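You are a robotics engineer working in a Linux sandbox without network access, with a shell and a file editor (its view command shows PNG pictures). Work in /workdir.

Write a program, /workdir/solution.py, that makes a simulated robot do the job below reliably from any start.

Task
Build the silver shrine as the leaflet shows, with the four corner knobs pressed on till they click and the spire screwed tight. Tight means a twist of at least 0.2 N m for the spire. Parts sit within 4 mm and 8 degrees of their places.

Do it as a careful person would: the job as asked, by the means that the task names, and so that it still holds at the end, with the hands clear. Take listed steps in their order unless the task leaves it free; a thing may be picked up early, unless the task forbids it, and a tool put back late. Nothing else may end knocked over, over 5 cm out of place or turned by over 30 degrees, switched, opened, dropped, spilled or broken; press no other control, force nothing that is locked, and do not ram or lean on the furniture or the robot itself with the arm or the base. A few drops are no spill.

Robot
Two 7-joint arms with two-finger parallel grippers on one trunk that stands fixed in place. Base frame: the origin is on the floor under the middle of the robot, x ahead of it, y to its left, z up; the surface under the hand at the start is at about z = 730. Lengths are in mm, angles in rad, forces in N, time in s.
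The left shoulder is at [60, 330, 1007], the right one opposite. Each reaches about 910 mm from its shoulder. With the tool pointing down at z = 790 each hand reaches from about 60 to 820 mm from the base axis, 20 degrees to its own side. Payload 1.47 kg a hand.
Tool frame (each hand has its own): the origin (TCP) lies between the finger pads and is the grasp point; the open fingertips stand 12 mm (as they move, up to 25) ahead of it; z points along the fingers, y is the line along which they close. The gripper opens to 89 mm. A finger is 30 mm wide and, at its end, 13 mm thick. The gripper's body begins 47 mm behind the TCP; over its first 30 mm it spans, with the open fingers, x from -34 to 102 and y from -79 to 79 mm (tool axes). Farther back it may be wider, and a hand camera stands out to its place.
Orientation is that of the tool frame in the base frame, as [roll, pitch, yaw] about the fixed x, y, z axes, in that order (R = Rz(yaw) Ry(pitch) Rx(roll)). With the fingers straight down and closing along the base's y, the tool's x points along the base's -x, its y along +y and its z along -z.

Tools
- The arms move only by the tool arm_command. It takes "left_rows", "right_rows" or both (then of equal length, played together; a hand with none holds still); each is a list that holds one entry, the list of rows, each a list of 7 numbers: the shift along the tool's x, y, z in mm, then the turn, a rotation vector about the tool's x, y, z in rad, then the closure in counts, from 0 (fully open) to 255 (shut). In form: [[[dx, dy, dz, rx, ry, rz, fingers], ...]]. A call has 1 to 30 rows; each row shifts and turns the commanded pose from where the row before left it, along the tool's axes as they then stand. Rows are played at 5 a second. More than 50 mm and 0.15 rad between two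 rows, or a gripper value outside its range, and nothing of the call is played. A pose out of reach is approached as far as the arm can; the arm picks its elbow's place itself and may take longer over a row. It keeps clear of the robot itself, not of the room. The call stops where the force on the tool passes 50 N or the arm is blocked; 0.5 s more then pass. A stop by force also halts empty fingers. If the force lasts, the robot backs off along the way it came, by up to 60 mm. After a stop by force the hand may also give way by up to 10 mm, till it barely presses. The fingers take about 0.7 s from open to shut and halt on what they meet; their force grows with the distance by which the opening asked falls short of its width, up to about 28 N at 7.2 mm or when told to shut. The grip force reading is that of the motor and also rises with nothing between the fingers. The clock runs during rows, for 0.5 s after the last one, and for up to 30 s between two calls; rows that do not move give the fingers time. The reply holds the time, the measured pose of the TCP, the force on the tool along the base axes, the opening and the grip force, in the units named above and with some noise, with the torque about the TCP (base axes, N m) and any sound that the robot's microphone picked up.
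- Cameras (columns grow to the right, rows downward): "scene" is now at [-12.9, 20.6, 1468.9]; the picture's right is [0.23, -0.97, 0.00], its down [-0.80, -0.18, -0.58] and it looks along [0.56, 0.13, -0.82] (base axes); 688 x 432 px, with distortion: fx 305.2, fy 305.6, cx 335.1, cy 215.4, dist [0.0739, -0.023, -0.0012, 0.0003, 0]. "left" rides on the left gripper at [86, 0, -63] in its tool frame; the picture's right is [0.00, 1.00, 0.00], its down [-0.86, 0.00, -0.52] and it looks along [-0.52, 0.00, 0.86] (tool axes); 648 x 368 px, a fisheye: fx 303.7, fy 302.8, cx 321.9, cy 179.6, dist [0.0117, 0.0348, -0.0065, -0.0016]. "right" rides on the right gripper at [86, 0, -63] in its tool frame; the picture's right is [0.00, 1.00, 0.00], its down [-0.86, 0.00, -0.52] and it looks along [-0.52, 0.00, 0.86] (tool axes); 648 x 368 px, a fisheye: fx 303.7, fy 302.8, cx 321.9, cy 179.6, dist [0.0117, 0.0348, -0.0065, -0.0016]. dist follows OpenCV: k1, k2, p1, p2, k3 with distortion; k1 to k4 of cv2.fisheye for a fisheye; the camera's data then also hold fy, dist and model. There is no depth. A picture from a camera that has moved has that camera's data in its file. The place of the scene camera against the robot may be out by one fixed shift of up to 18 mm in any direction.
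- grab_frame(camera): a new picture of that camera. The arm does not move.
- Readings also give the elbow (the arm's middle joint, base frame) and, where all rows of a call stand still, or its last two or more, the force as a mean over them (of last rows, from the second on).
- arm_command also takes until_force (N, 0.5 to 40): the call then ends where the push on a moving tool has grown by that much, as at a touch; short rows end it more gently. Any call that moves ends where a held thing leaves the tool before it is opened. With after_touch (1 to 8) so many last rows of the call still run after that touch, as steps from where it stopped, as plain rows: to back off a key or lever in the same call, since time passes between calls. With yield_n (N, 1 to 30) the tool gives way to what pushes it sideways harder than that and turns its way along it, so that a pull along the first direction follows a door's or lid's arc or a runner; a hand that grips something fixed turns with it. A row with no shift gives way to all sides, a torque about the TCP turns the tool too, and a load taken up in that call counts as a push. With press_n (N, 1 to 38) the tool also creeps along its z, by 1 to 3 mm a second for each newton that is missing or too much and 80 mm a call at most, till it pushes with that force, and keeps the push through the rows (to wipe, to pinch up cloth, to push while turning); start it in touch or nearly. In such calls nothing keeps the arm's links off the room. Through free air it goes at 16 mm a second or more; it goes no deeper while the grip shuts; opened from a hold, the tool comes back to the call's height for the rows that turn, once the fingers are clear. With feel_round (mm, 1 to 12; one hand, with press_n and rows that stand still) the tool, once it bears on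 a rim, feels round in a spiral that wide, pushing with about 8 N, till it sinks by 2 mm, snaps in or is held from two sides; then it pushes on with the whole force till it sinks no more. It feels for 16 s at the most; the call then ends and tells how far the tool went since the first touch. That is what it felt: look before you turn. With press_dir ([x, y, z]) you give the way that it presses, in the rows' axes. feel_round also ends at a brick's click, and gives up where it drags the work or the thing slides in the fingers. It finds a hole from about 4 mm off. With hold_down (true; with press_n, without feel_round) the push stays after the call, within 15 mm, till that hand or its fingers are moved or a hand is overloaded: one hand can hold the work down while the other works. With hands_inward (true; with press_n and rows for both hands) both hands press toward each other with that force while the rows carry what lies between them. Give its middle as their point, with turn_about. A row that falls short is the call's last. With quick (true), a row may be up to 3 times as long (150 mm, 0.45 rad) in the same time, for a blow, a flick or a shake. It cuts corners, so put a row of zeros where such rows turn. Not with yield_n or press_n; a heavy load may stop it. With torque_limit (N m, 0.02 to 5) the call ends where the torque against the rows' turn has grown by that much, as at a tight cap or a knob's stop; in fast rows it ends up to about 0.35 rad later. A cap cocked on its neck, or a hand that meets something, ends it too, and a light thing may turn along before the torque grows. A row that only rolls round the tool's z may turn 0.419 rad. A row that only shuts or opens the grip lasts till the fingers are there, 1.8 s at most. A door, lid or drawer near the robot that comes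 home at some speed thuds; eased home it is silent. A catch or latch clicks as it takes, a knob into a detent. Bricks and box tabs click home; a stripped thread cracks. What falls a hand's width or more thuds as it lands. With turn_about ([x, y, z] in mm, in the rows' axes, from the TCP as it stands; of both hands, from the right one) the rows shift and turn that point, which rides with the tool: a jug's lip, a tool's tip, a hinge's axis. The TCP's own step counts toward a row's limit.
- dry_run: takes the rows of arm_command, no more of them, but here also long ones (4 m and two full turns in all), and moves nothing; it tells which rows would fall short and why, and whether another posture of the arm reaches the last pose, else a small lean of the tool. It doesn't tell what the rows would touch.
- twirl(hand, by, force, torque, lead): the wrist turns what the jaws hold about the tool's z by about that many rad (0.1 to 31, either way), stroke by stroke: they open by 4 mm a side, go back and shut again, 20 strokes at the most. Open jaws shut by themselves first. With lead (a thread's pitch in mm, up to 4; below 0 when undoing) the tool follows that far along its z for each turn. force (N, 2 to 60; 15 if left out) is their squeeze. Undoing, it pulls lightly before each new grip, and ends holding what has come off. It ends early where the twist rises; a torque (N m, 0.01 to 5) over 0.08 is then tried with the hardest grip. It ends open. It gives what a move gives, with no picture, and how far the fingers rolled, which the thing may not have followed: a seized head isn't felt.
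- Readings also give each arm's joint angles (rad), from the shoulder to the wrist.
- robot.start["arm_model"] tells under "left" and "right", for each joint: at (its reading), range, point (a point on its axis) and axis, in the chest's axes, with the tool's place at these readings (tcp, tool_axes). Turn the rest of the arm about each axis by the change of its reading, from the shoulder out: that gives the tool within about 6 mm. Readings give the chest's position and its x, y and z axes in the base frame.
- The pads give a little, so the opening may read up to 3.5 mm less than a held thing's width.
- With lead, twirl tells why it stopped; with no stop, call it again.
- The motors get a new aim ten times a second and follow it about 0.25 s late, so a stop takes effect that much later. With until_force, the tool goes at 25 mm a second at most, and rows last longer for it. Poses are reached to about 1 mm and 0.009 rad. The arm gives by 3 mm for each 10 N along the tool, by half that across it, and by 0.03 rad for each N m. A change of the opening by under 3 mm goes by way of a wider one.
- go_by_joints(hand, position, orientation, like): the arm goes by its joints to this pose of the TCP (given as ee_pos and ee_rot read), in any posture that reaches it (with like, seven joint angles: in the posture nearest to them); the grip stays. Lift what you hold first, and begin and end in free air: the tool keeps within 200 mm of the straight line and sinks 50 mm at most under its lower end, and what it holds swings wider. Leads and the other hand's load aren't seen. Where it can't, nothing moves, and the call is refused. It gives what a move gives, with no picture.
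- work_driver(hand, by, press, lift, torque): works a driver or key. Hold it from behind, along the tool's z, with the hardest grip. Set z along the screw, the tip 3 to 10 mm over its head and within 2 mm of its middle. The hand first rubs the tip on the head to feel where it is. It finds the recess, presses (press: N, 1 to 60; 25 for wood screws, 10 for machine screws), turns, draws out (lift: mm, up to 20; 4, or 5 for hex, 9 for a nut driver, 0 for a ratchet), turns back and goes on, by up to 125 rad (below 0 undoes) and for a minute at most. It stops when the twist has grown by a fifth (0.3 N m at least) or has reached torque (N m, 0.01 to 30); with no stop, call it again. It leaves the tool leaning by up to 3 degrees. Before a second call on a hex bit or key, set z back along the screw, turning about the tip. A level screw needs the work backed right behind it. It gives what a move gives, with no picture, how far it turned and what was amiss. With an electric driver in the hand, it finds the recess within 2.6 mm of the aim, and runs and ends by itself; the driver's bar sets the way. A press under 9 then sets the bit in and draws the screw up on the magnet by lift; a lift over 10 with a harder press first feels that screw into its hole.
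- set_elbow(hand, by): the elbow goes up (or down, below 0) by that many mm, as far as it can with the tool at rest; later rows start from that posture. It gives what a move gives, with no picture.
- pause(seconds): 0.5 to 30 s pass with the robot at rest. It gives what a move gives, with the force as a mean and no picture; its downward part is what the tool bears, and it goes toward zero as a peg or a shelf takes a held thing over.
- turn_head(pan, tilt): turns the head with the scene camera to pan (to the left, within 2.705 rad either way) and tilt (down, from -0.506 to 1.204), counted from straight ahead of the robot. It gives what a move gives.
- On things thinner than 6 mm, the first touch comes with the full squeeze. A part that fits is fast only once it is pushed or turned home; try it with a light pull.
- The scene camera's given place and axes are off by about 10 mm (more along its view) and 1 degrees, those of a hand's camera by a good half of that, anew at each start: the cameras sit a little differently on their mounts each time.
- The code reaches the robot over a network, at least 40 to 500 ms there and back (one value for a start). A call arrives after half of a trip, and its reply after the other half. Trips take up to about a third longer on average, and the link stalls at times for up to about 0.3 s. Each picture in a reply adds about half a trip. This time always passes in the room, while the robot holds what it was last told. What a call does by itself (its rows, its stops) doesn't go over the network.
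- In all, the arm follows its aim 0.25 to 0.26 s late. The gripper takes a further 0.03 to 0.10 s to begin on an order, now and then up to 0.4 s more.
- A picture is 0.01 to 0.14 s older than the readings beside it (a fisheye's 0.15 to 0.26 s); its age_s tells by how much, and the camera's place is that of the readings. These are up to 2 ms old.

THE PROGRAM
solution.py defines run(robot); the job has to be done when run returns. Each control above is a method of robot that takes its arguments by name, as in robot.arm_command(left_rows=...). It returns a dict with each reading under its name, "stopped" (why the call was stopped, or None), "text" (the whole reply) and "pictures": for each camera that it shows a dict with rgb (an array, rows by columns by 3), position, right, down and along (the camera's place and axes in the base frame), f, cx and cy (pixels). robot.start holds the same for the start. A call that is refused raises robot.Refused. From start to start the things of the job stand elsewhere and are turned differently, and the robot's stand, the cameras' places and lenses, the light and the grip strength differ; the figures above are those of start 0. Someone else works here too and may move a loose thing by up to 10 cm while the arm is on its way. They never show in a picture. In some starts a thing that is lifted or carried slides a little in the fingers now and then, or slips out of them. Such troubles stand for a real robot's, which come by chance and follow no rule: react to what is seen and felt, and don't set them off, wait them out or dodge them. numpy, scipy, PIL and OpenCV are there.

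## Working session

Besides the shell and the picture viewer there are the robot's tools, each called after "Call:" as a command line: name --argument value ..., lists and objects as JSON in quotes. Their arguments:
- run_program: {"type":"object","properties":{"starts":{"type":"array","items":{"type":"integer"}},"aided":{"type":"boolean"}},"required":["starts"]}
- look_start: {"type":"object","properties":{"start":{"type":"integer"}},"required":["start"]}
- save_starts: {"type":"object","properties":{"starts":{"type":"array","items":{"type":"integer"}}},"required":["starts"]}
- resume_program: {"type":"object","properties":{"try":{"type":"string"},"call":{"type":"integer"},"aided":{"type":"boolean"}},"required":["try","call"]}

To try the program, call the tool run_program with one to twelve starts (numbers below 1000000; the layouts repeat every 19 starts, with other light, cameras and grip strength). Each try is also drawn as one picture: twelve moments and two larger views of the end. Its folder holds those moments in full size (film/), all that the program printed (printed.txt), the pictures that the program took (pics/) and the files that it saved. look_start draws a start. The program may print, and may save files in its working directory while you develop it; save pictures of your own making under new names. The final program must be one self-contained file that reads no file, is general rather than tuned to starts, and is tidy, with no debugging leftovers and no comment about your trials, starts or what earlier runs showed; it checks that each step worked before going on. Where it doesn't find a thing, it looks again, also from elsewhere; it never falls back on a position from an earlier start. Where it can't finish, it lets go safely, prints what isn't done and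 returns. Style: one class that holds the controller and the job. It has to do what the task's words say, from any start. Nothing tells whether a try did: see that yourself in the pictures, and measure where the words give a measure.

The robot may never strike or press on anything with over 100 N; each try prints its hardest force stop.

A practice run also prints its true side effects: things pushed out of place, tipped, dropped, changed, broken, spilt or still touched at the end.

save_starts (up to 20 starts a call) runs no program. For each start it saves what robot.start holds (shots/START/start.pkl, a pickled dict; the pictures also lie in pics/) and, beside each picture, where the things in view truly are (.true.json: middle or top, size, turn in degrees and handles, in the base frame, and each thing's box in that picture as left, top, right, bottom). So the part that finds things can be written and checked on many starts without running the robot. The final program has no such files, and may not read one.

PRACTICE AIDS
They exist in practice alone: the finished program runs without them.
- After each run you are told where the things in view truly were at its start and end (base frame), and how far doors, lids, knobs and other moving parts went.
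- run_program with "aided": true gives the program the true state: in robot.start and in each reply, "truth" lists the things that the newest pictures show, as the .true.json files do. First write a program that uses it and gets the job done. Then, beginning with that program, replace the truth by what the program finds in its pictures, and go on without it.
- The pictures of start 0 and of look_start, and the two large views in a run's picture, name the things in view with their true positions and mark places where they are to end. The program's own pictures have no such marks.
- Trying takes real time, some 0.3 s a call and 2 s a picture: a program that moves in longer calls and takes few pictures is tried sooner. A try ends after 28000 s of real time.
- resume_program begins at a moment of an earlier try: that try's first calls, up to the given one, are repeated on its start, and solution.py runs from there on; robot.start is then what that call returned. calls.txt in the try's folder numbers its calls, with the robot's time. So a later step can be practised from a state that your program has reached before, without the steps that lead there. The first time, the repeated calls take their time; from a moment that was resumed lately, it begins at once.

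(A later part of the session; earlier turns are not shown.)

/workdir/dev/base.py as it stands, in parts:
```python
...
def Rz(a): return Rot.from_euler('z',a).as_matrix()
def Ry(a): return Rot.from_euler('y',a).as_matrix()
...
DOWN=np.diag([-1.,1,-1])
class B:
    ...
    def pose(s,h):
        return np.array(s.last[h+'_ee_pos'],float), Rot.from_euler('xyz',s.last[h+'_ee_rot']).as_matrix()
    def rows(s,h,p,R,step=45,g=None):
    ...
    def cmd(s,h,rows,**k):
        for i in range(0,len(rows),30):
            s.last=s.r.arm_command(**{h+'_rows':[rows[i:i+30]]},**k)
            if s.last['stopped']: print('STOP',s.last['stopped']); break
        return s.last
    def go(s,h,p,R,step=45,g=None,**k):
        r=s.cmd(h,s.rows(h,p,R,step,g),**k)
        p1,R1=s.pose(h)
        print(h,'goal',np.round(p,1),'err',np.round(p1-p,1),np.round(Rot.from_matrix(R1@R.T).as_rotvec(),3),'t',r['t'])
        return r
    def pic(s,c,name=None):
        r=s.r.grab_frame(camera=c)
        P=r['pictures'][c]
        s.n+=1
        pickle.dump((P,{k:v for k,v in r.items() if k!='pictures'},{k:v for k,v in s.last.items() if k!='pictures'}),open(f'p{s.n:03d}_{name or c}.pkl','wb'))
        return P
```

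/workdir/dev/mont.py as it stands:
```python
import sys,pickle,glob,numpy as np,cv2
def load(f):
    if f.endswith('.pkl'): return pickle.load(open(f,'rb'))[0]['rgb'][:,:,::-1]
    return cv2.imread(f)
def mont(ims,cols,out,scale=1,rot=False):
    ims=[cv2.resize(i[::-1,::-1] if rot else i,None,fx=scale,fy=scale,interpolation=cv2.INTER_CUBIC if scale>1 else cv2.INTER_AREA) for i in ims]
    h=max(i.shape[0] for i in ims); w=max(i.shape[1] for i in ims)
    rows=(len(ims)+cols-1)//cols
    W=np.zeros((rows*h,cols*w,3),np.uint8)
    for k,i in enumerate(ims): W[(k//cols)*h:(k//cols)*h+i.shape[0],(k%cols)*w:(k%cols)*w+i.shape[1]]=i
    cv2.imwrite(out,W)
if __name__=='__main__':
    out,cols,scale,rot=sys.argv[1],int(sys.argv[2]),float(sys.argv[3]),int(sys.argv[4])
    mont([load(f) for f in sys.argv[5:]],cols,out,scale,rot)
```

View /tmp/a.png

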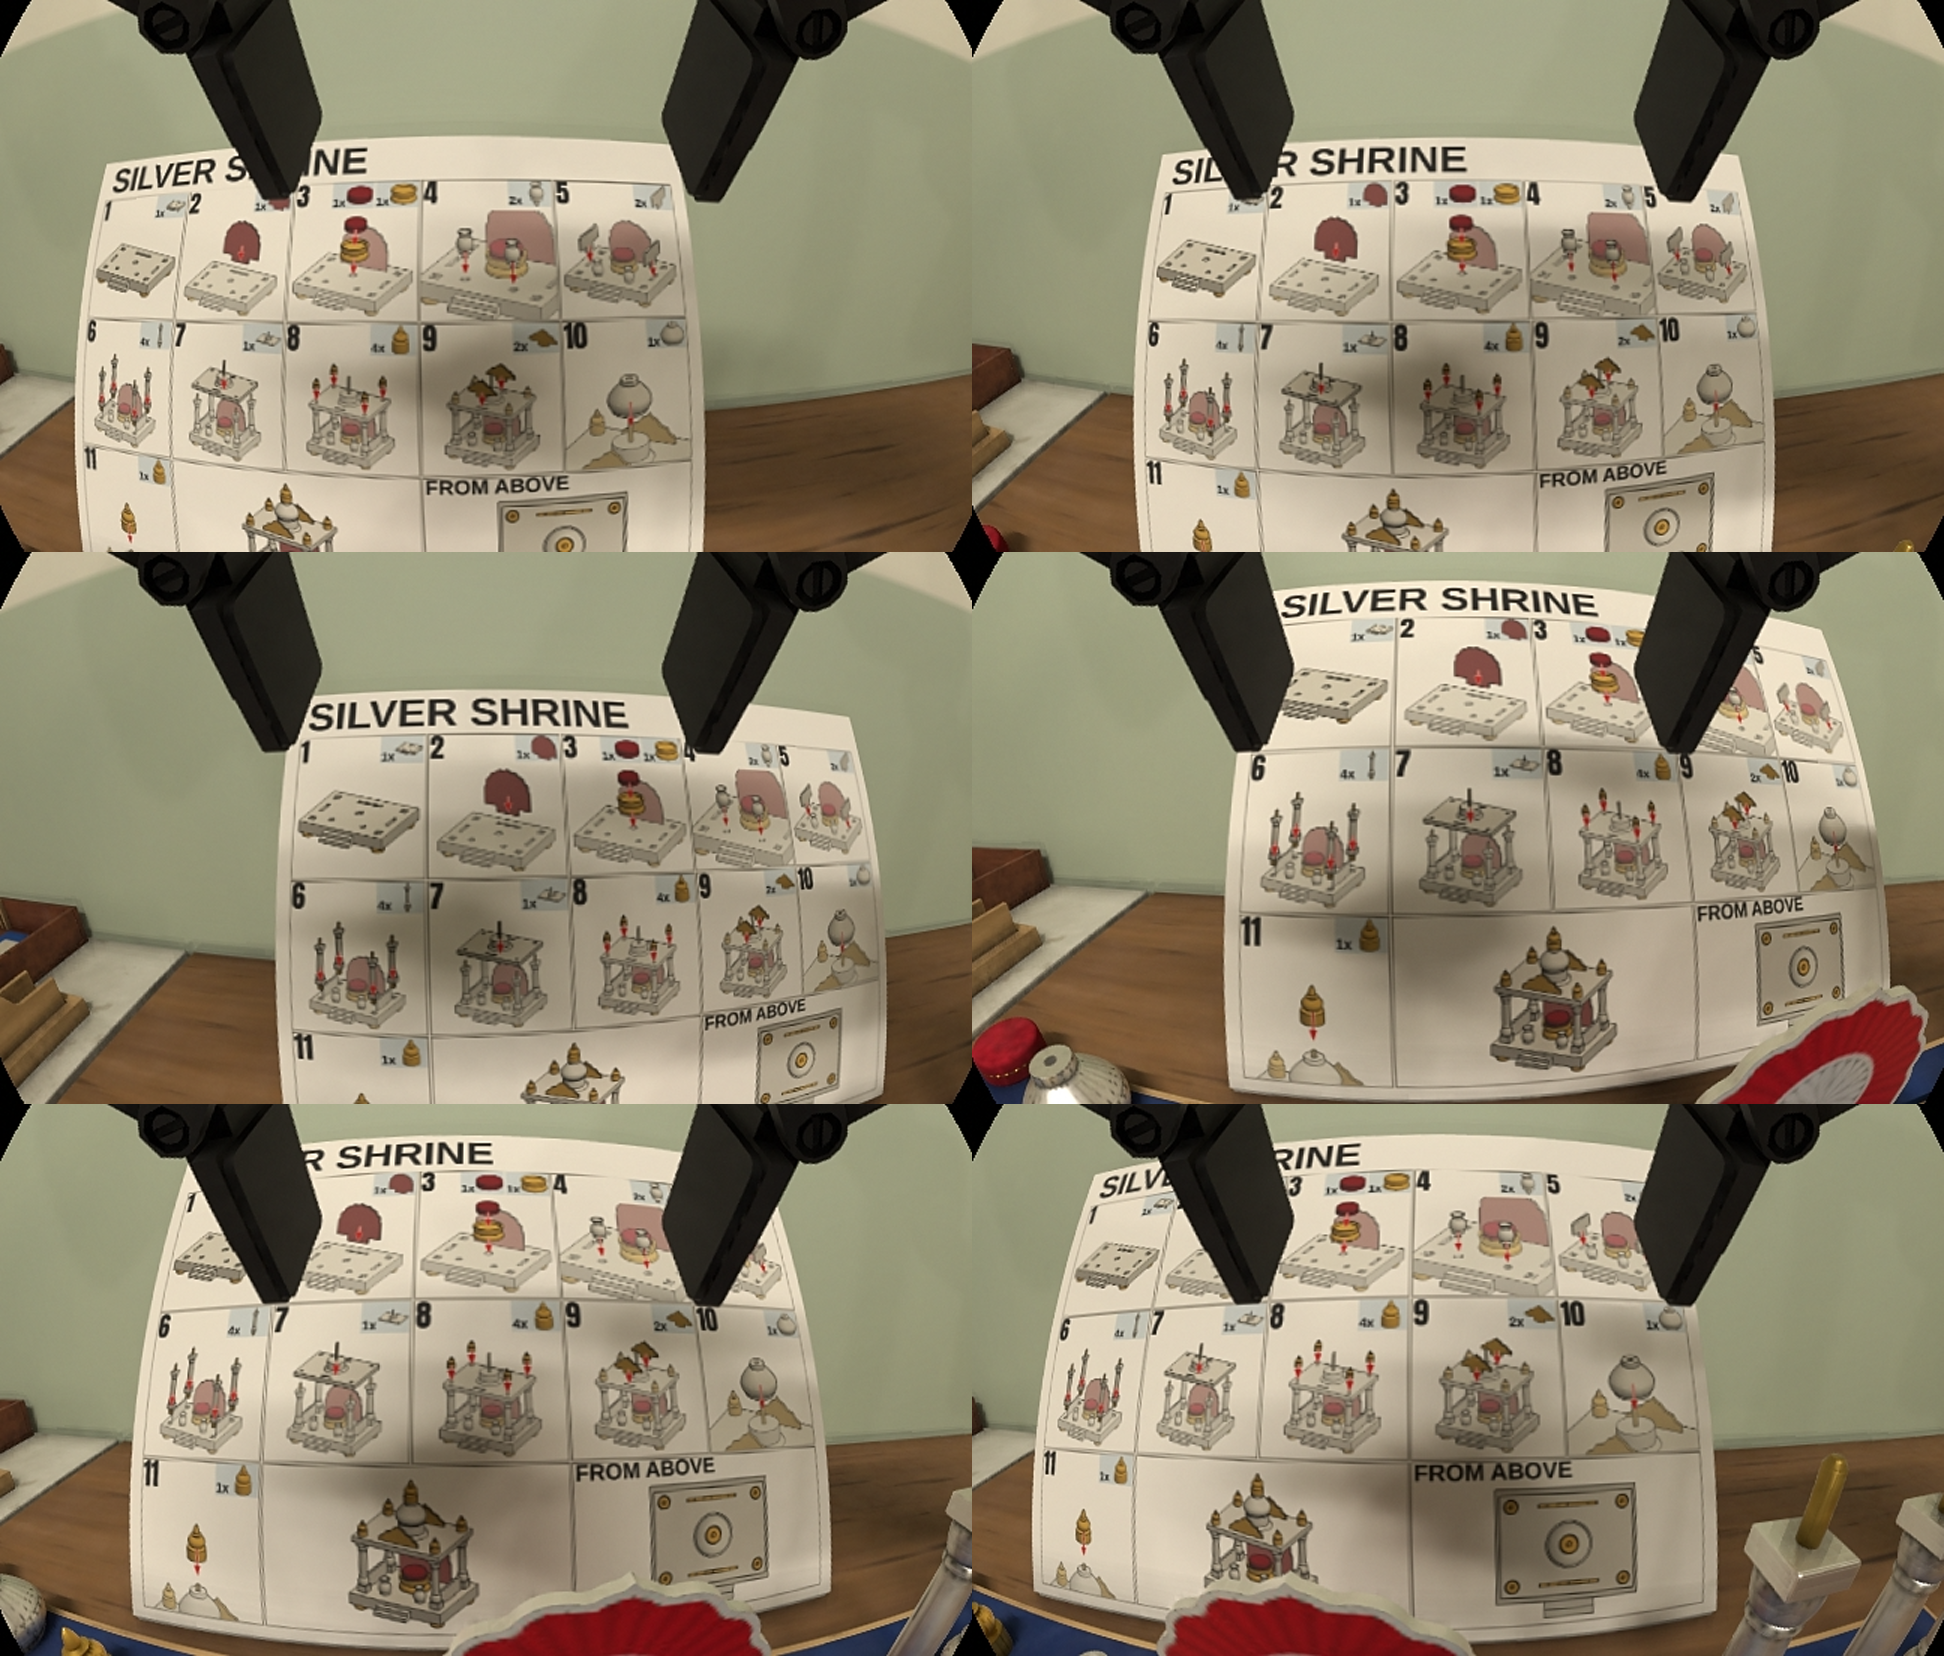

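View /tmp/b.png

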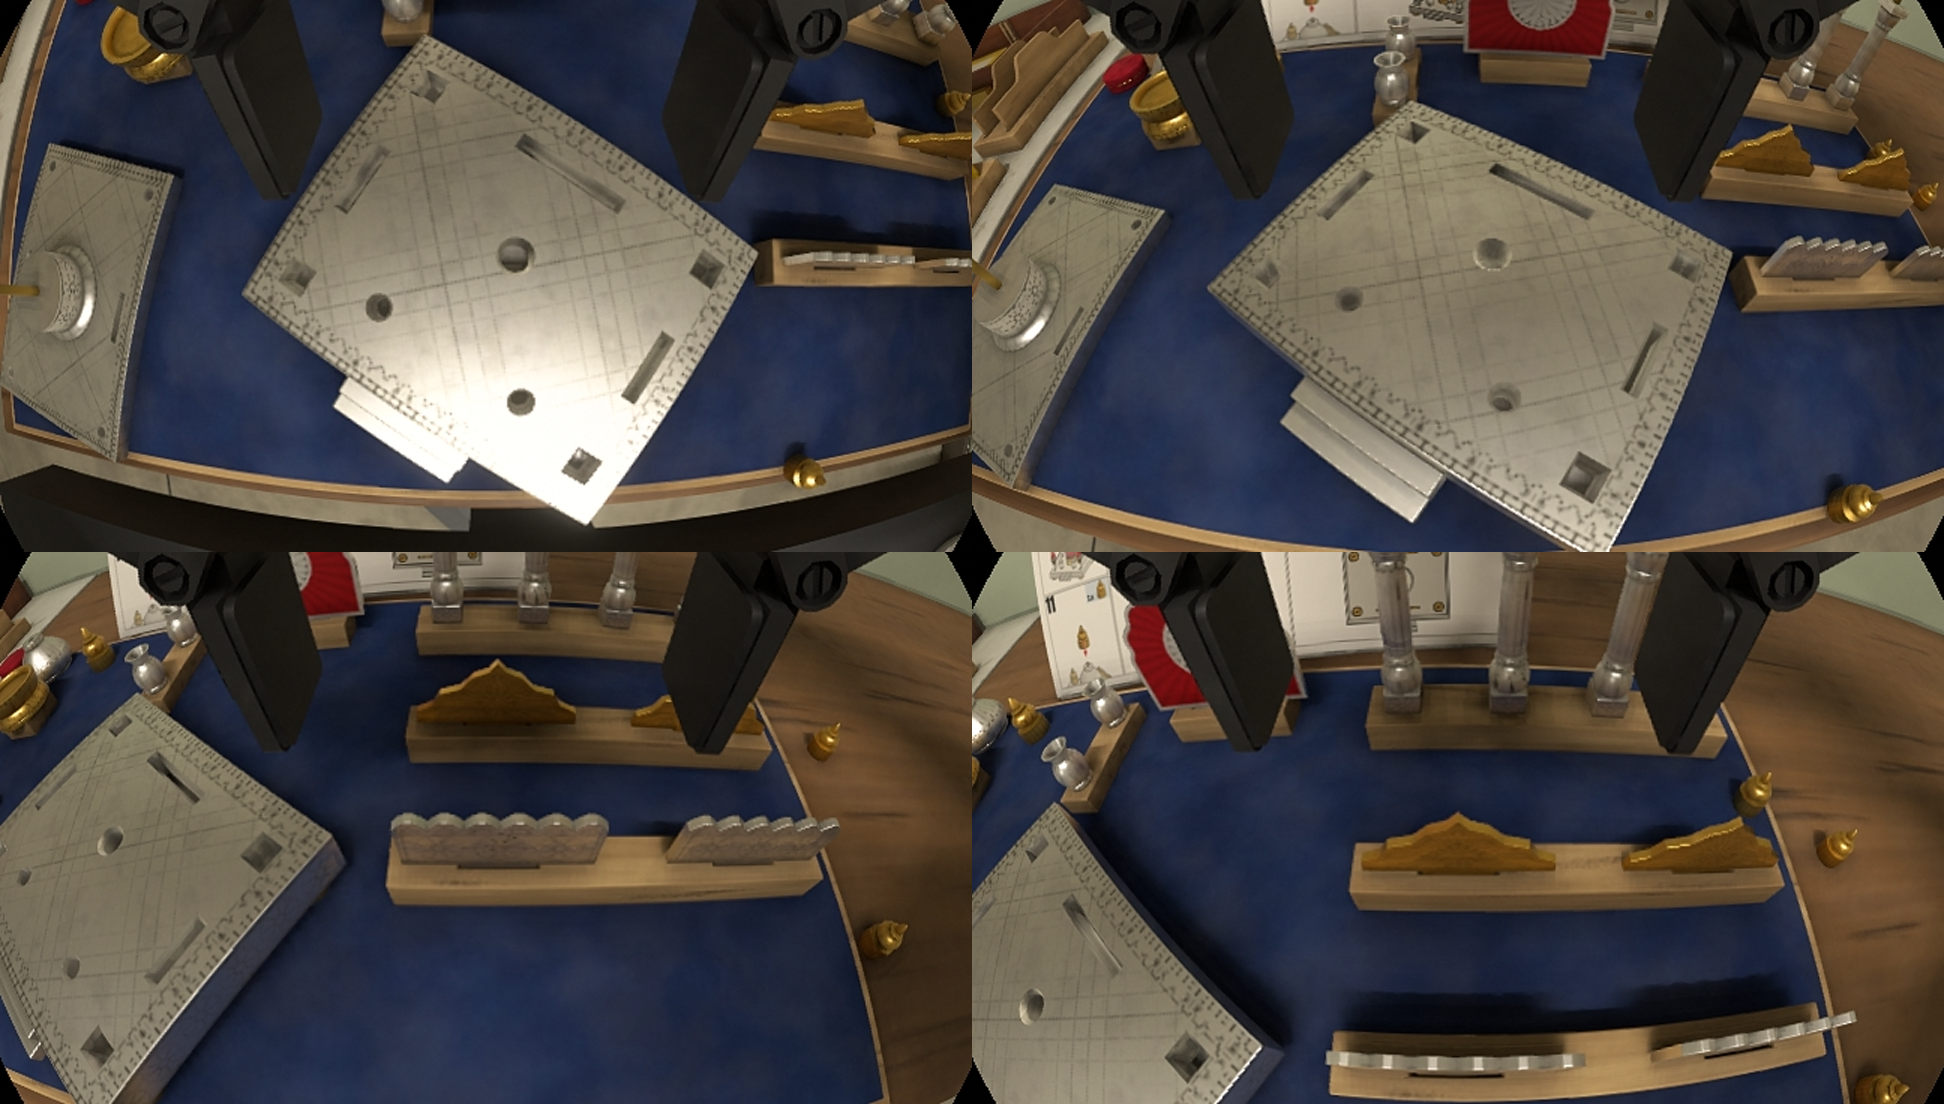

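```bash
cd /workdir; cat > dev/ba.py <<'EOF'
import numpy as np, cv2, pickle, glob, sys
from scipy.spatial.transform import Rotation as Rot
from scipy.optimize import least_squares
from scipy.sparse import lil_matrix
def campose(P):
    R=np.array([P['right'],P['down'],P['along']],float).T
    u,_,vt=np.linalg.svd(R); return np.array(P['position'],float),u@vt
K0=np.array([303.7,302.8,321.9,179.6,0.0117,0.0348,-0.0065,-0.0016])
def proj(Xc,K):
    r=np.hypot(Xc[...,0],Xc[...,1])+1e-12; th=np.arctan2(r,Xc[...,2]); t2=th*th
    d=th*(1+t2*(K[4]+t2*(K[5]+t2*(K[6]+t2*K[7]))))/r
    return np.stack([K[0]*Xc[...,0]*d+K[2],K[1]*Xc[...,1]*d+K[3]],-1)
def unproj(uv,K):
    x=(uv[...,0]-K[2])/K[0]; y=(uv[...,1]-K[3])/K[1]; d=np.hypot(x,y)+1e-12; th=d.copy()
    for i in range(8):
        t2=th*th; th=d/(1+t2*(K[4]+t2*(K[5]+t2*(K[6]+t2*K[7]))))
    s=np.sin(th)/d
    return np.stack([x*s,y*s,np.cos(th)],-1)
def truecam(P,x):
    p,R=campose(P); return p+R@x[:3],R@Rot.from_rotvec(x[3:6]).as_matrix()
def ortho(P,x,K,c,yaw,z,half,res):
    p,R=truecam(P,x)
    a=np.arange(-half[0],half[0]+1e-6,res); b=np.arange(-half[1],half[1]+1e-6,res)
    A,B=np.meshgrid(a,b); cs,sn=np.cos(yaw),np.sin(yaw)
    X=np.stack([c[0]+cs*A+sn*B,c[1]+sn*A-cs*B,np.full_like(A,z)],-1)
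    uv=proj((X-p)@R,K).astype(np.float32)
    return cv2.remap(P['rgb'],uv[...,0],uv[...,1],cv2.INTER_CUBIC),uv,X
if __name__=='__main__':
    Ps=[pickle.load(open(f,'rb'))[0] for f in sorted(glob.glob('runs/003_start2/p0*right.pkl'))[:12]]
    x=np.zeros(6); K=K0.copy(); z=781
    res=0.5
    for it in range(4):
        O=[ortho(P,x,K,(325,58),np.radians(-123),z,(105,105),res) for P in Ps]
        G=[]
        for o in O:
            g=cv2.cvtColor(o[0],cv2.COLOR_RGB2GRAY).astype(np.float32)
            g=np.log(g+10); G.append(cv2.GaussianBlur(g,(0,0),1)-cv2.GaussianBlur(g,(0,0),6))
        ref=6
        pts=[(u,v) for u in range(210-170,210+171,20) for v in range(210-150,210+130,20)]
        obs=[]; hw=16; sr=24 if it==0 else 6
        for j,(u,v) in enumerate(pts):
            T=G[ref][v-hw:v+hw+1,u-hw:u+hw+1]
            l=[]
            for i,g in enumerate(G):
                if i==ref: l.append((i,j,*O[i][1][v,u])); continue
                S=g[v-hw-sr:v+hw+sr+1,u-hw-sr:u+hw+sr+1]
                m=cv2.matchTemplate(S,T,cv2.TM_CCOEFF_NORMED); _,mx,_,(a,b)=cv2.minMaxLoc(m)
                if mx<0.7 or a in(0,2*sr) or b in (0,2*sr): continue
                da=0.5*(m[b,a-1]-m[b,a+1])/(m[b,a-1]-2*mx+m[b,a+1]); db=0.5*(m[b-1,a]-m[b+1,a])/(m[b-1,a]-2*mx+m[b+1,a])
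                uv=[cv2.getRectSubPix(O[i][1][...,k].copy(),(1,1),(float(u+a-sr+da),float(v+b-sr+db)))[0,0] for k in (0,1)]
                l.append((i,j,*uv))
            if len(l)>=4: obs+=l
        obs=np.array(obs); I=obs[:,0].astype(int); J=np.unique(obs[:,1],return_inverse=True)[1]
        CP=[campose(P) for P in Ps]; cp=np.array([c[0] for c in CP])[I]; cR=np.array([c[1] for c in CP])[I]
        def resid(q,full=False):
            Kq=K0.copy(); Kq[:len(q)-7]+=q[7:]
            p=cp+cR@q[:3]; R=cR@Rot.from_rotvec(q[3:6]).as_matrix()
            d=np.einsum('nij,nj->ni',R,unproj(obs[:,2:],Kq))
            X=p+d*((q[6]-p[:,2])/d[:,2])[:,None]
            M=np.stack([np.bincount(J,X[:,k])/np.bincount(J) for k in (0,1)],-1)
            return (X[:,:2]-M[J]).ravel()
        for nk in (0,5):
            s=least_squares(resid,np.r_[x,z,np.zeros(nk)],loss='soft_l1',f_scale=0.15,x_scale='jac')
            r=s.fun.reshape(-1,2)
            print(it,len(obs),np.round(s.x,4),'med',np.median(np.hypot(*r.T)))
            print('   per view',[tuple(np.round(np.median(r[I==i],0),2).tolist()) for i in range(len(Ps)) if (I==i).any()])
        x=s.x[:6]; z=s.x[6]; K=K0.copy(); K[:5]+=s.x[7:]
    pickle.dump((x,K,z),open('/tmp/cal2r.pkl','wb'))
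    O=[ortho(P,x,K,(325,58),np.radians(-123),z,(105,105),0.2)[0] for P in Ps]
    cv2.imwrite('/tmp/a.png',np.median(O,0).astype(np.uint8)[:,:,::-1])
EOF
time python3 dev/ba.py
```

```text
0 2689 [ 7.648000e-01  3.838000e+00  5.809300e+00 -7.100000e-03  7.000000e-04
 -2.100000e-03  7.803492e+02] med 0.22056018498009855
   per view [(0.01, -0.05), (0.05, 0.02), (0.0, -0.16), (0.16, 0.08), (-0.16, -0.07), (0.16, -0.0), (-0.11, 0.25), (0.05, 0.03), (-0.06, 0.23), (0.03, -0.21), (-0.07, 0.05), (-0.04, -0.18)]
0 2689 [ 7.055000e-01  3.828700e+00  4.615900e+00 -8.200000e-03 -5.600000e-03
 -2.200000e-03  7.801462e+02  5.361600e+00  5.151300e+00 -1.962400e+00
  4.682000e-01  1.810000e-02] med 0.22285946617846467
   per view [(0.04, -0.04), (0.05, 0.02), (-0.03, -0.16), (0.17, 0.08), (-0.15, -0.07), (0.16, 0.02), (-0.11, 0.25), (0.05, 0.03), (-0.07, 0.24), (0.03, -0.22), (-0.08, 0.03), (-0.03, -0.18)]
1 2683 [ 8.142000e-01  3.801400e+00  5.289200e+00 -7.200000e-03  5.000000e-04
 -2.200000e-03  7.803337e+02] med 0.2302418574456626
   per view [(0.01, -0.06), (0.06, 0.04), (0.0, -0.18), (0.18, 0.07), (-0.18, -0.05), (0.18, -0.02), (-0.1, 0.25), (0.07, 0.07), (-0.07, 0.21), (0.04, -0.22), (-0.08, 0.06), (-0.02, -0.2)]
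1 2683 [ 7.852000e-01  3.795700e+00  5.396000e+00 -5.600000e-03 -3.600000e-03
 -1.700000e-03  7.802948e+02  8.938000e-01  7.326000e-01 -1.246000e+00
 -4.799000e-01 -2.500000e-03] med 0.22940486876498495
   per view [(0.01, -0.06), (0.06, 0.04), (-0.0, -0.18), (0.18, 0.06), (-0.18, -0.05), (0.18, -0.02), (-0.1, 0.25), (0.07, 0.06), (-0.08, 0.21), (0.04, -0.22), (-0.08, 0.06), (-0.02, -0.19)]
2 2683 [ 8.388000e-01  3.832600e+00  5.672400e+00 -7.100000e-03  3.000000e-04
 -1.500000e-03  7.803474e+02] med 0.22501453282261155
   per view [(-0.0, -0.05), (0.05, 0.04), (0.01, -0.18), (0.17, 0.06), (-0.19, -0.06), (0.18, -0.02), (-0.11, 0.25), (0.07, 0.06), (-0.07, 0.21), (0.04, -0.22), (-0.06, 0.06), (-0.03, -0.2)]
2 2683 [ 7.878000e-01  3.825100e+00  5.152400e+00 -6.200000e-03 -5.400000e-03
 -1.100000e-03  7.802471e+02  2.502800e+00  2.353600e+00 -1.782000e+00
 -1.998000e-01  6.400000e-03] med 0.22473465315208246
   per view [(0.02, -0.06), (0.05, 0.04), (-0.01, -0.17), (0.17, 0.06), (-0.19, -0.06), (0.17, -0.01), (-0.11, 0.25), (0.08, 0.06), (-0.07, 0.22), (0.04, -0.22), (-0.07, 0.05), (-0.03, -0.19)]
3 2683 [ 8.295000e-01  3.819400e+00  5.573000e+00 -7.100000e-03  4.000000e-04
 -2.200000e-03  7.803439e+02] med 0.23062803526406464
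   per view [(0.01, -0.06), (0.06, 0.05), (0.01, -0.18), (0.16, 0.07), (-0.19, -0.05), (0.18, -0.02), (-0.1, 0.25), (0.07, 0.07), (-0.07, 0.22), (0.03, -0.22), (-0.07, 0.06), (-0.03, -0.21)]
3 2683 [ 7.796000e-01  3.807300e+00  5.114400e+00 -5.600000e-03 -5.400000e-03
 -1.700000e-03  7.802523e+02  2.274800e+00  2.132200e+00 -1.812400e+00
 -4.233000e-01  5.400000e-03] med 0.23135333442177405
   per view [(0.02, -0.06), (0.06, 0.04), (-0.01, -0.18), (0.17, 0.06), (-0.2, -0.06), (0.17, -0.0), (-0.1, 0.24), (0.07, 0.06), (-0.07, 0.22), (0.03, -0.22), (-0.07, 0.05), (-0.03, -0.2)]
real	0m17.535s
user	0m19.267s
sys	0m1.276s
```

View /tmp/a.png

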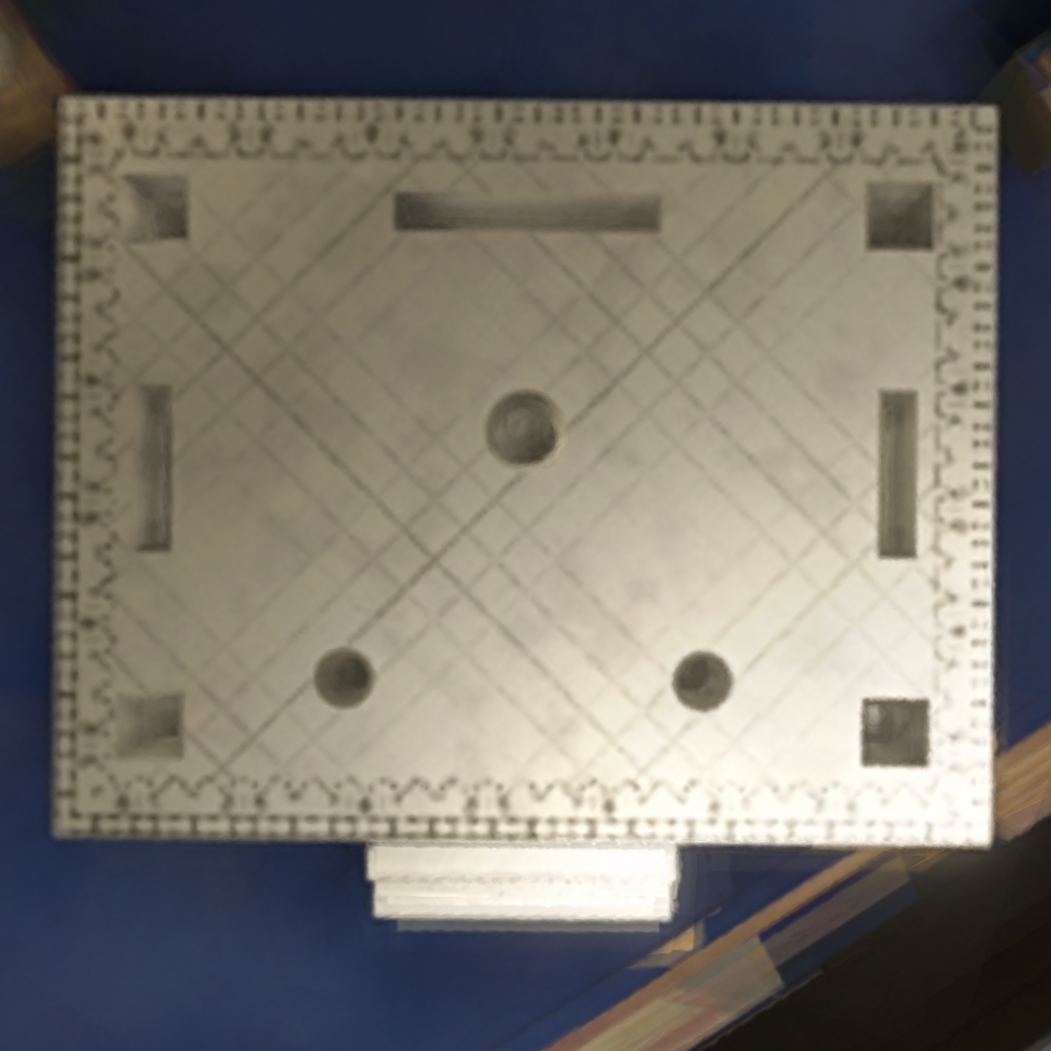

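```bash
cd /workdir; cat dev/base.py > solution.py; cat >> solution.py <<'EOF'
def run(robot):
    b=B(robot); h='right'
    rng=np.random.default_rng(0)
    b.go('left',[330,480,1060],DOWN)
    def err(p,R):
        q,Q=b.pose(h); return np.round(q-p,1),np.round(1000*Rot.from_matrix(Q@R.T).as_rotvec())
    for k in range(8):
        p=np.array([330,-250,900.])+rng.uniform(-60,60,3)*[1,1,0.3]; R=Rz(rng.uniform(-0.2,1.5))@DOWN
        b.cmd(h,b.rows(h,p,R)+[[0]*7]*2); print('far',*err(p,R),b.last['right_joint angles'])
        for i in range(4):
            b.cmd(h,b.rows(h,p,R)+[[0]*7]*(k%2*2)); print('   fix',*err(p,R))
        for i in range(4):
            p=p-[0,0,4]
            b.cmd(h,[[0,0,2,0,0,0,0]]*2,**({'until_force':5} if k>=4 else {})); print('   down',*err(p,R))
    b.go(h,[285,-190,800],DOWN,g=255)
    r=b.cmd(h,[[0,0,2,0,0,0,255]]*30,until_force=4); print(r['text'])
    for i in range(4):
        r=b.cmd(h,[[0,0,1,0,0,0,255]]+[[0]*6+[255]]*3); print(r['right_ee_pos'],r['right_force'])
    r=b.cmd(h,[[0]*6+[255]]*8,press_n=20); print(r['text'])
    r=b.cmd(h,[[0]*6+[255]]*3); print(r['right_ee_pos'],r['right_force'])
    r=b.cmd(h,[[0,0,-20,0,0,0,255]]); print(r['right_ee_pos'],r['right_force'])
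    for g in range(0,256,25):
        r=b.cmd(h,[[0]*6+[g]]); print(g,r['t'],r['right_width'],r['right_grasp_force'])
    print(robot.dry_run(right_rows=[[[-500,0,0,0,0,0,0],[-100,0,0,0,0,0,0]]]))
    print(robot.dry_run(right_rows=[[[0,0,0,0,0,-3,0]]]))
    print(robot.dry_run(right_rows=[[[0,0,0,0,0,3,0]]]))
    b.go(h,[330,-100,1050],Rz(np.pi/2)@DOWN,g=0)
    # look at the right gripper with the left camera
    R=Rz(-np.pi/2)@Ry(-1.0)@DOWN
    b.go('left',[330,100,1090],R)
    for yaw in (np.pi/2,0.):
        for g in (0,150,255):
            b.go(h,[330,-100,1050],Rz(yaw)@DOWN,g=g); b.cmd(h,[[0]*6+[g]]*3); b.pic('left')
EOF
```

```text
(no output)
```

Call:
run_program --starts '[10]'

```text
start 10: the program ran to its end; ended at 129 s after 116 calls; force stops 0; side effects: none; picture: runs/004_start10/film.png
truly, at the start (base frame, mm): shrine platform middle [377.0, 91.0, 763.0], turned 174.0 degrees; pillar middle [572.0, -53.0, 820.0], turned -90.0 degrees; pillar middle [572.0, -108.0, 820.0], turned -90.0 degrees; pillar middle [572.0, -163.0, 820.0], turned -90.0 degrees; pillar middle [572.0, -218.0, 820.0], turned -90.0 degrees; railing middle [392.0, -83.0, 772.0], turned -90.0 degrees; railing middle [392.0, -193.0, 772.0], turned -90.0 degrees; red arch middle [582.0, 57.0, 802.0], turned -90.0 degrees; lotus seat middle [532.0, 317.0, 768.0], turned -90.0 degrees; velvet cushion middle [655.0, 368.0, 747.0], turned 70.0 degrees; little vase middle [530.0, 155.0, 769.0], turned -90.0 degrees; little vase middle [584.0, 155.0, 769.0], turned -90.0 degrees; canopy middle [392.0, 342.0, 788.0], turned -90.0 degrees; shrine dome middle [525.0, 242.0, 766.0], turned -97.0 degrees; gable middle [472.0, -83.0, 778.0], turned -90.0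 degrees; gable middle [472.0, -193.0, 778.0], turned -90.0 degrees
truly, at the end (base frame, mm): shrine platform middle [377.0, 91.0, 763.0], turned 174.0 degrees; pillar middle [572.0, -53.0, 820.0], turned -90.0 degrees; pillar middle [572.0, -108.0, 820.0], turned -90.0 degrees; pillar middle [572.0, -163.0, 820.0], turned -90.0 degrees; pillar middle [572.0, -218.0, 820.0], turned -90.0 degrees; railing middle [392.0, -83.0, 772.0], turned -90.0 degrees; railing middle [392.0, -193.0, 772.0], turned -90.0 degrees; red arch middle [582.0, 57.0, 802.0], turned -90.0 degrees; lotus seat middle [532.0, 317.0, 768.0], turned -90.0 degrees; velvet cushion middle [655.0, 368.0, 747.0], turned 70.0 degrees; little vase middle [530.0, 155.0, 769.0], turned -90.0 degrees; little vase middle [584.0, 155.0, 769.0], turned -90.0 degrees; canopy middle [392.0, 342.0, 788.0], turned -90.0 degrees; shrine dome middle [525.0, 242.0, 766.0], turned -97.0 degrees; gable middle [472.0, -83.0, 778.0], turned -90.0 degrees; gable middle [472.0, -193.0, 778.0], turned -90.0 degrees
07, -0.12]
left_moment: [-0.02, 0.01, 0.01]
left_width: 88.9
left_grasp_force: 0.0
left_joint angles: [0.806, -1.023, -0.771, 2.238, -0.646, 1.73, -2.922]
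left_elbow: [-75.1, 522.8, 1190.8]
right_ee_pos: [285.8, -190.4, 769.3]
right_ee_rot: [-3.14, 0.0, 3.136]
right_force: [-3.3, -3.1, 19.2]
right_mean force: [-2.92, -3.69, 19.27]
right_moment: [-0.08, 0.1, 0.0]
right_width: 0.0
right_grasp_force: 22.4
right_joint angles: [1.813, -1.632, -1.534, 2.834, -1.553, 1.642, -1.632]
right_elbow: [182.1, -599.8, 990.0]
right joints allow a turn about the tool's z of: [4.712, -1.396]
chest position: [-0.3, 0.0, 1007.1]
chest axes: [[1.0, 0.0, 0.0003], [0.0, 1.0, 0.0], [-0.0003, 0.0, 1.0]]
head pan, tilt: [0.131, 0.991]
[285.8, -190.4, 769.3] [-2.8, -3.7, 19.8]
[284.4, -190.5, 781.4] [-0.4, -0.5, 0.0]
0 97.8 88.8 0.2
25 98.7 80.1 0.1
50 99.7 71.9 0.0
75 100.7 62.8 0.1
100 101.7 53.7 0.1
125 102.6 44.8 0.0
150 103.6 36.9 0.0
175 104.5 28.1 0.0
200 105.5 18.8 0.1
225 106.5 10.0 0.0
250 107.5 1.8 0.1
{'stopped': None, 'text': 'right hand would fall short: row 1, 2 (row 1: joint 1 at its end (1 is at the shoulder); short by 18.0 mm and 0.0 rad; no clear posture reaches the last pose from here)', 'right hand would fall short': 'row 1, 2 (row 1: joint 1 at its end (1 is at the shoulder); short by 18.0 mm and 0.0 rad; no clear posture reaches the last pose from here)', 'pictures': {}}
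{'stopped': None, 'text': 'right hand would fall short: row 1 (row 1: joint 7 at its end (1 is at the shoulder); short by 1.0 mm and 1.571 rad; another posture of the arm reaches the last pose)', 'right hand would fall short': 'row 1 (row 1: joint 7 at its end (1 is at the shoulder); short by 1.0 mm and 1.571 rad; another posture of the arm reaches the last pose)', 'pictures': {}}
{'stopped': None, 'text': 'every row is in reach', 'every row is in reach': '', 'pictures': {}}
right goal [ 330 -100 1050] err [0.1 0.8 2.4] [ 0.003 -0.002  0.009] t 110.6
left goal [ 330  100 1090] err [-0.1 52.4 -5.4] [0.118 0.116 0.208] t 113.6
right goal [ 330 -100 1050] err [ 0.2  0.4 -0.5] [-0.007  0.006 -0.003] t 114.4
right goal [ 330 -100 1050] err [ 0.5 -0.3 -0.4] [ 0.    -0.004  0.005] t 116.5
right goal [ 330 -100 1050] err [ 0.2 -0.1 -0.4] [ 0.    -0.004  0.004] t 119.0
right goal [ 330 -100 1050] err [-0.6 -0.3 -0.2] [-0.002 -0.002 -0.009] t 123.3
right goal [ 330 -100 1050] err [-0.5 -0.2 -0.1] [0.001 0.    0.004] t 125.8
right goal [ 330 -100 1050] err [ 0.8 -0.6 -0.2] [-0.     0.    -0.006] t 127.9
```

```bash
cd /workdir; D=$(ls -d runs/* | tail -1); grep -v "^left_\|^chest\|^head" $D/printed.txt; python3 dev/mont.py /tmp/a.png 3 1 1 $D/p*.pkl
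```

```text
left goal [ 330  480 1060] err [ 1.8 -0.4 -0.1] [-0.006 -0.002  0.001] t 2.0
far [-1.9  1.5  1.4] [-1.  3.  2.] [0.778, -0.616, -0.595, 2.756, -0.407, 0.962, -2.456]
   fix [ 1.4 -0.4  0.5] [-1. -3.  2.]
   fix [ 0.1 -0.8 -0.9] [-2.  0. -5.]
   fix [-0.1  0.3 -0.9] [-2.  0. -5.]
   fix [-0.   0.4  0.1] [-2.  0.  4.]
   down [0.7 0.3 0. ] [-2.  0.  4.]
   down [ 0.7  0.1 -0.5] [-2.  0.  4.]
   down [ 1.   0.1 -0.5] [-2.  0.  4.]
   down [ 1.2 -1.   0. ] [-2.  0.  4.]
far [-0.4  0.2 -0.7] [ 2. -3. -4.] [1.679, -0.981, -1.119, 2.541, -0.883, 1.309, -3.053]
   fix [-0.5  0.1 -0.7] [ 2. -3.  5.]
   fix [ 0.5 -0.4  1. ] [ 1.  5. -4.]
   fix [0.2 0.6 0.1] [ 2. -3.  5.]
   fix [-0.6 -0.6  0.1] [ 2. -2. -4.]
   down [-0.9 -0.   0.4] [ 1.  1. -2.]
   down [-0.6  0.1  0.8] [ 1.  6. -4.]
   down [-0.2  0.6 -0.1] [ 1.  6. -2.]
   down [ 0.  -0.6  0.3] [ 1.  6. -2.]
far [-1.4  0.5  0.1] [-3. -6. -0.] [1.456, -0.845, -0.908, 2.639, -0.689, 1.203, -1.908]
   fix [ 0.5 -0.   0.2] [7. 6. 2.]
   fix [0.6 0.1 0.2] [-5. -7. -7.]
   fix [-0.7 -0.   0.2] [2. 4. 2.]
   fix [ 0.2 -0.   0.1] [2. 4. 2.]
   down [0.7 0.2 0.3] [2. 4. 2.]
   down [ 0.4 -0.  -0.3] [2. 4. 2.]
   down [ 0.5  0.2 -1.1] [2. 4. 2.]
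   down [ 0.6 -0.1 -1. ] [2. 4. 2.]
far [ 0.6 -1.2  0.6] [-5. -6. -1.] [1.29, -1.021, -1.047, 2.59, -0.867, 1.346, -2.431]
   fix [-0.4  0.5  0.7] [ 1.  3. -1.]
   fix [-0.3 -0.3 -0.4] [ 3.  3. -1.]
   fix [-0.2  0.8  0.2] [-5. -6.  8.]
   fix [-0.2 -0.5  0.4] [ 3.  4. -1.]
   down [ 0.  -0.2 -0.1] [ 1.  4. -1.]
   down [ 1.1 -0.2  0.1] [ 1.  4. -1.]
   down [ 0.4 -0.4  0.1] [ 3.  4. -1.]
   down [ 0.6 -0.4  1.1] [ 1.  4. -1.]
far [-0.5  1.1 -0.8] [ 1. -1. -2.] [1.522, -0.984, -1.126, 2.583, -0.899, 1.286, -2.658]
   fix [ 0.9 -0.1 -0.9] [ 3. -0. -4.]
   fix [-0.3 -0.6  0.4] [-9. -0.  3.]
   fix [-0.4  0.3  0.2] [3. 2. 1.]
   fix [ 0.7 -0.4  0.1] [3. 2. 1.]
   down [ 0.7 -0.6 -0.6] [3. 2. 1.]
   down [ 0.2 -0.6 -0.2] [3. 2. 1.]
   down [-0.2 -0.6 -0.2] [3. 2. 1.]
   down [ 0.3 -0.4 -0.7] [3. 2. 3.]
far [-4.5  1.6 -0.7] [-4. -8. -2.] [1.225, -1.456, -0.843, 2.859, -0.848, 1.642, -3.026]
   fix [ 1.6 -0.4 -0.1] [ 4.  4. -2.]
   fix [ 0.5 -0.4 -0. ] [-3.  1. -2.]
   fix [ 0.4  0.4 -0. ] [ 4.  2. -2.]
   fix [0.4 0.7 0.9] [-6.  0. -2.]
   down [ 0.5 -0.5  1.2] [-5.  2. -2.]
   down [ 0.8 -0.3  1.5] [-3.  1. -2.]
   down [ 0.9 -0.1  1.8] [-5.  2. -2.]
   down [ 1.3 -0.8  1.2] [-5.  2. -2.]
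far [-14.4  -3.9  -3.7] [  -4.   -1. -113.] [2.002, -2.011, -0.878, 2.59, -1.206, 2.302, -3.067]
   fix [-14.5  -2.9  -2.7] [  -5.   -3. -115.]
   fix [-13.5  -2.8  -2.8] [  -4.   -3. -106.]
   fix [-13.   -1.8  -1.6] [  -4.   -3. -106.]
   fix [-12.3  -0.6  -1.5] [-13.  -5. -97.]
   down [-12.7  -0.   -0.7] [-13.  -5. -97.]
   down [-13.2  -0.5   1.6] [-14.   4. -98.]
   down [-13.1   0.7   2. ] [ -16.    4. -106.]
   down [-13.6   1.3   2.9] [ -16.    4. -106.]
far [-0.1 -1.4 -1.2] [ 3. -3.  4.] [1.868, -1.628, -1.065, 2.555, -1.171, 1.888, -2.276]
   fix [-0.4  0.1  0.2] [-6. -3. -4.]
   fix [0.6 0.9 0.4] [ 3. -2.  4.]
   fix [-0.1 -0.1 -0.7] [ 3.  7. -5.]
   fix [-0.3 -0.1  0.4] [ 3. -3.  5.]
   down [ 0.3 -0.7  0.7] [ 2. -1.  5.]
   down [ 0.4 -0.3  0. ] [ 3. -3.  5.]
   down [ 0.7 -0.4  0.3] [ 3. -3.  5.]
   down [ 0.2 -0.6 -0.6] [ 2. -1.  5.]
right goal [ 285 -190  800] err [-0.4 -0.2 -0.4] [-0.006  0.002  0.002] t 82.7
STOP stopped in row 18 (right hand): the force on the tool changed by as much as was asked; the commanded pose now lies on the row's line, as far along as the tool got
t: 86.8
right_ee_pos: [284.4, -190.6, 769.5]
right_ee_rot: [-3.138, -0.002, 3.136]
right_force: [0.8, 0.0, 1.0]
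right_moment: [-0.02, -0.03, -0.03]
right_width: 0.0
right_grasp_force: 22.4
right_joint angles: [1.812, -1.635, -1.532, 2.836, -1.553, 1.648, -1.63]
right_elbow: [179.3, -604.9, 989.1]
right joints allow a turn about the tool's z of: [4.712, -1.396]
stopped in row 18 (right hand): the force on the tool changed by as much as was asked; the commanded pose now lies on the row's line, as far along as the tool got
[285.8, -190.4, 769.3] [0.1, -0.5, 2.7]
[285.8, -190.4, 769.3] [-1.1, -1.4, 7.0]
[285.8, -190.4, 769.3] [-0.7, -2.0, 8.5]
[285.8, -190.4, 769.3] [-1.6, -2.7, 11.7]
t: 94.5
right_ee_pos: [285.8, -190.4, 769.3]
right_ee_rot: [-3.14, 0.0, 3.136]
right_force: [-3.3, -3.1, 19.2]
right_mean force: [-2.92, -3.69, 19.27]
right_moment: [-0.08, 0.1, 0.0]
right_width: 0.0
right_grasp_force: 22.4
right_joint angles: [1.813, -1.632, -1.534, 2.834, -1.553, 1.642, -1.632]
right_elbow: [182.1, -599.8, 990.0]
right joints allow a turn about the tool's z of: [4.712, -1.396]
[285.8, -190.4, 769.3] [-2.8, -3.7, 19.8]
[284.4, -190.5, 781.4] [-0.4, -0.5, 0.0]
0 97.8 88.8 0.2
25 98.7 80.1 0.1
50 99.7 71.9 0.0
75 100.7 62.8 0.1
100 101.7 53.7 0.1
125 102.6 44.8 0.0
150 103.6 36.9 0.0
175 104.5 28.1 0.0
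200 105.5 18.8 0.1
225 106.5 10.0 0.0
250 107.5 1.8 0.1
{'stopped': None, 'text': 'right hand would fall short: row 1, 2 (row 1: joint 1 at its end (1 is at the shoulder); short by 18.0 mm and 0.0 rad; no clear posture reaches the last pose from here)', 'right hand would fall short': 'row 1, 2 (row 1: joint 1 at its end (1 is at the shoulder); short by 18.0 mm and 0.0 rad; no clear posture reaches the last pose from here)', 'pictures': {}}
{'stopped': None, 'text': 'right hand would fall short: row 1 (row 1: joint 7 at its end (1 is at the shoulder); short by 1.0 mm and 1.571 rad; another posture of the arm reaches the last pose)', 'right hand would fall short': 'row 1 (row 1: joint 7 at its end (1 is at the shoulder); short by 1.0 mm and 1.571 rad; another posture of the arm reaches the last pose)', 'pictures': {}}
{'stopped': None, 'text': 'every row is in reach', 'every row is in reach': '', 'pictures': {}}
right goal [ 330 -100 1050] err [0.1 0.8 2.4] [ 0.003 -0.002  0.009] t 110.6
left goal [ 330  100 1090] err [-0.1 52.4 -5.4] [0.118 0.116 0.208] t 113.6
right goal [ 330 -100 1050] err [ 0.2  0.4 -0.5] [-0.007  0.006 -0.003] t 114.4
right goal [ 330 -100 1050] err [ 0.5 -0.3 -0.4] [ 0.    -0.004  0.005] t 116.5
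right goal [ 330 -100 1050] err [ 0.2 -0.1 -0.4] [ 0.    -0.004  0.004] t 119.0
right goal [ 330 -100 1050] err [-0.6 -0.3 -0.2] [-0.002 -0.002 -0.009] t 123.3
right goal [ 330 -100 1050] err [-0.5 -0.2 -0.1] [0.001 0.    0.004] t 125.8
right goal [ 330 -100 1050] err [ 0.8 -0.6 -0.2] [-0.     0.    -0.006] t 127.9
```

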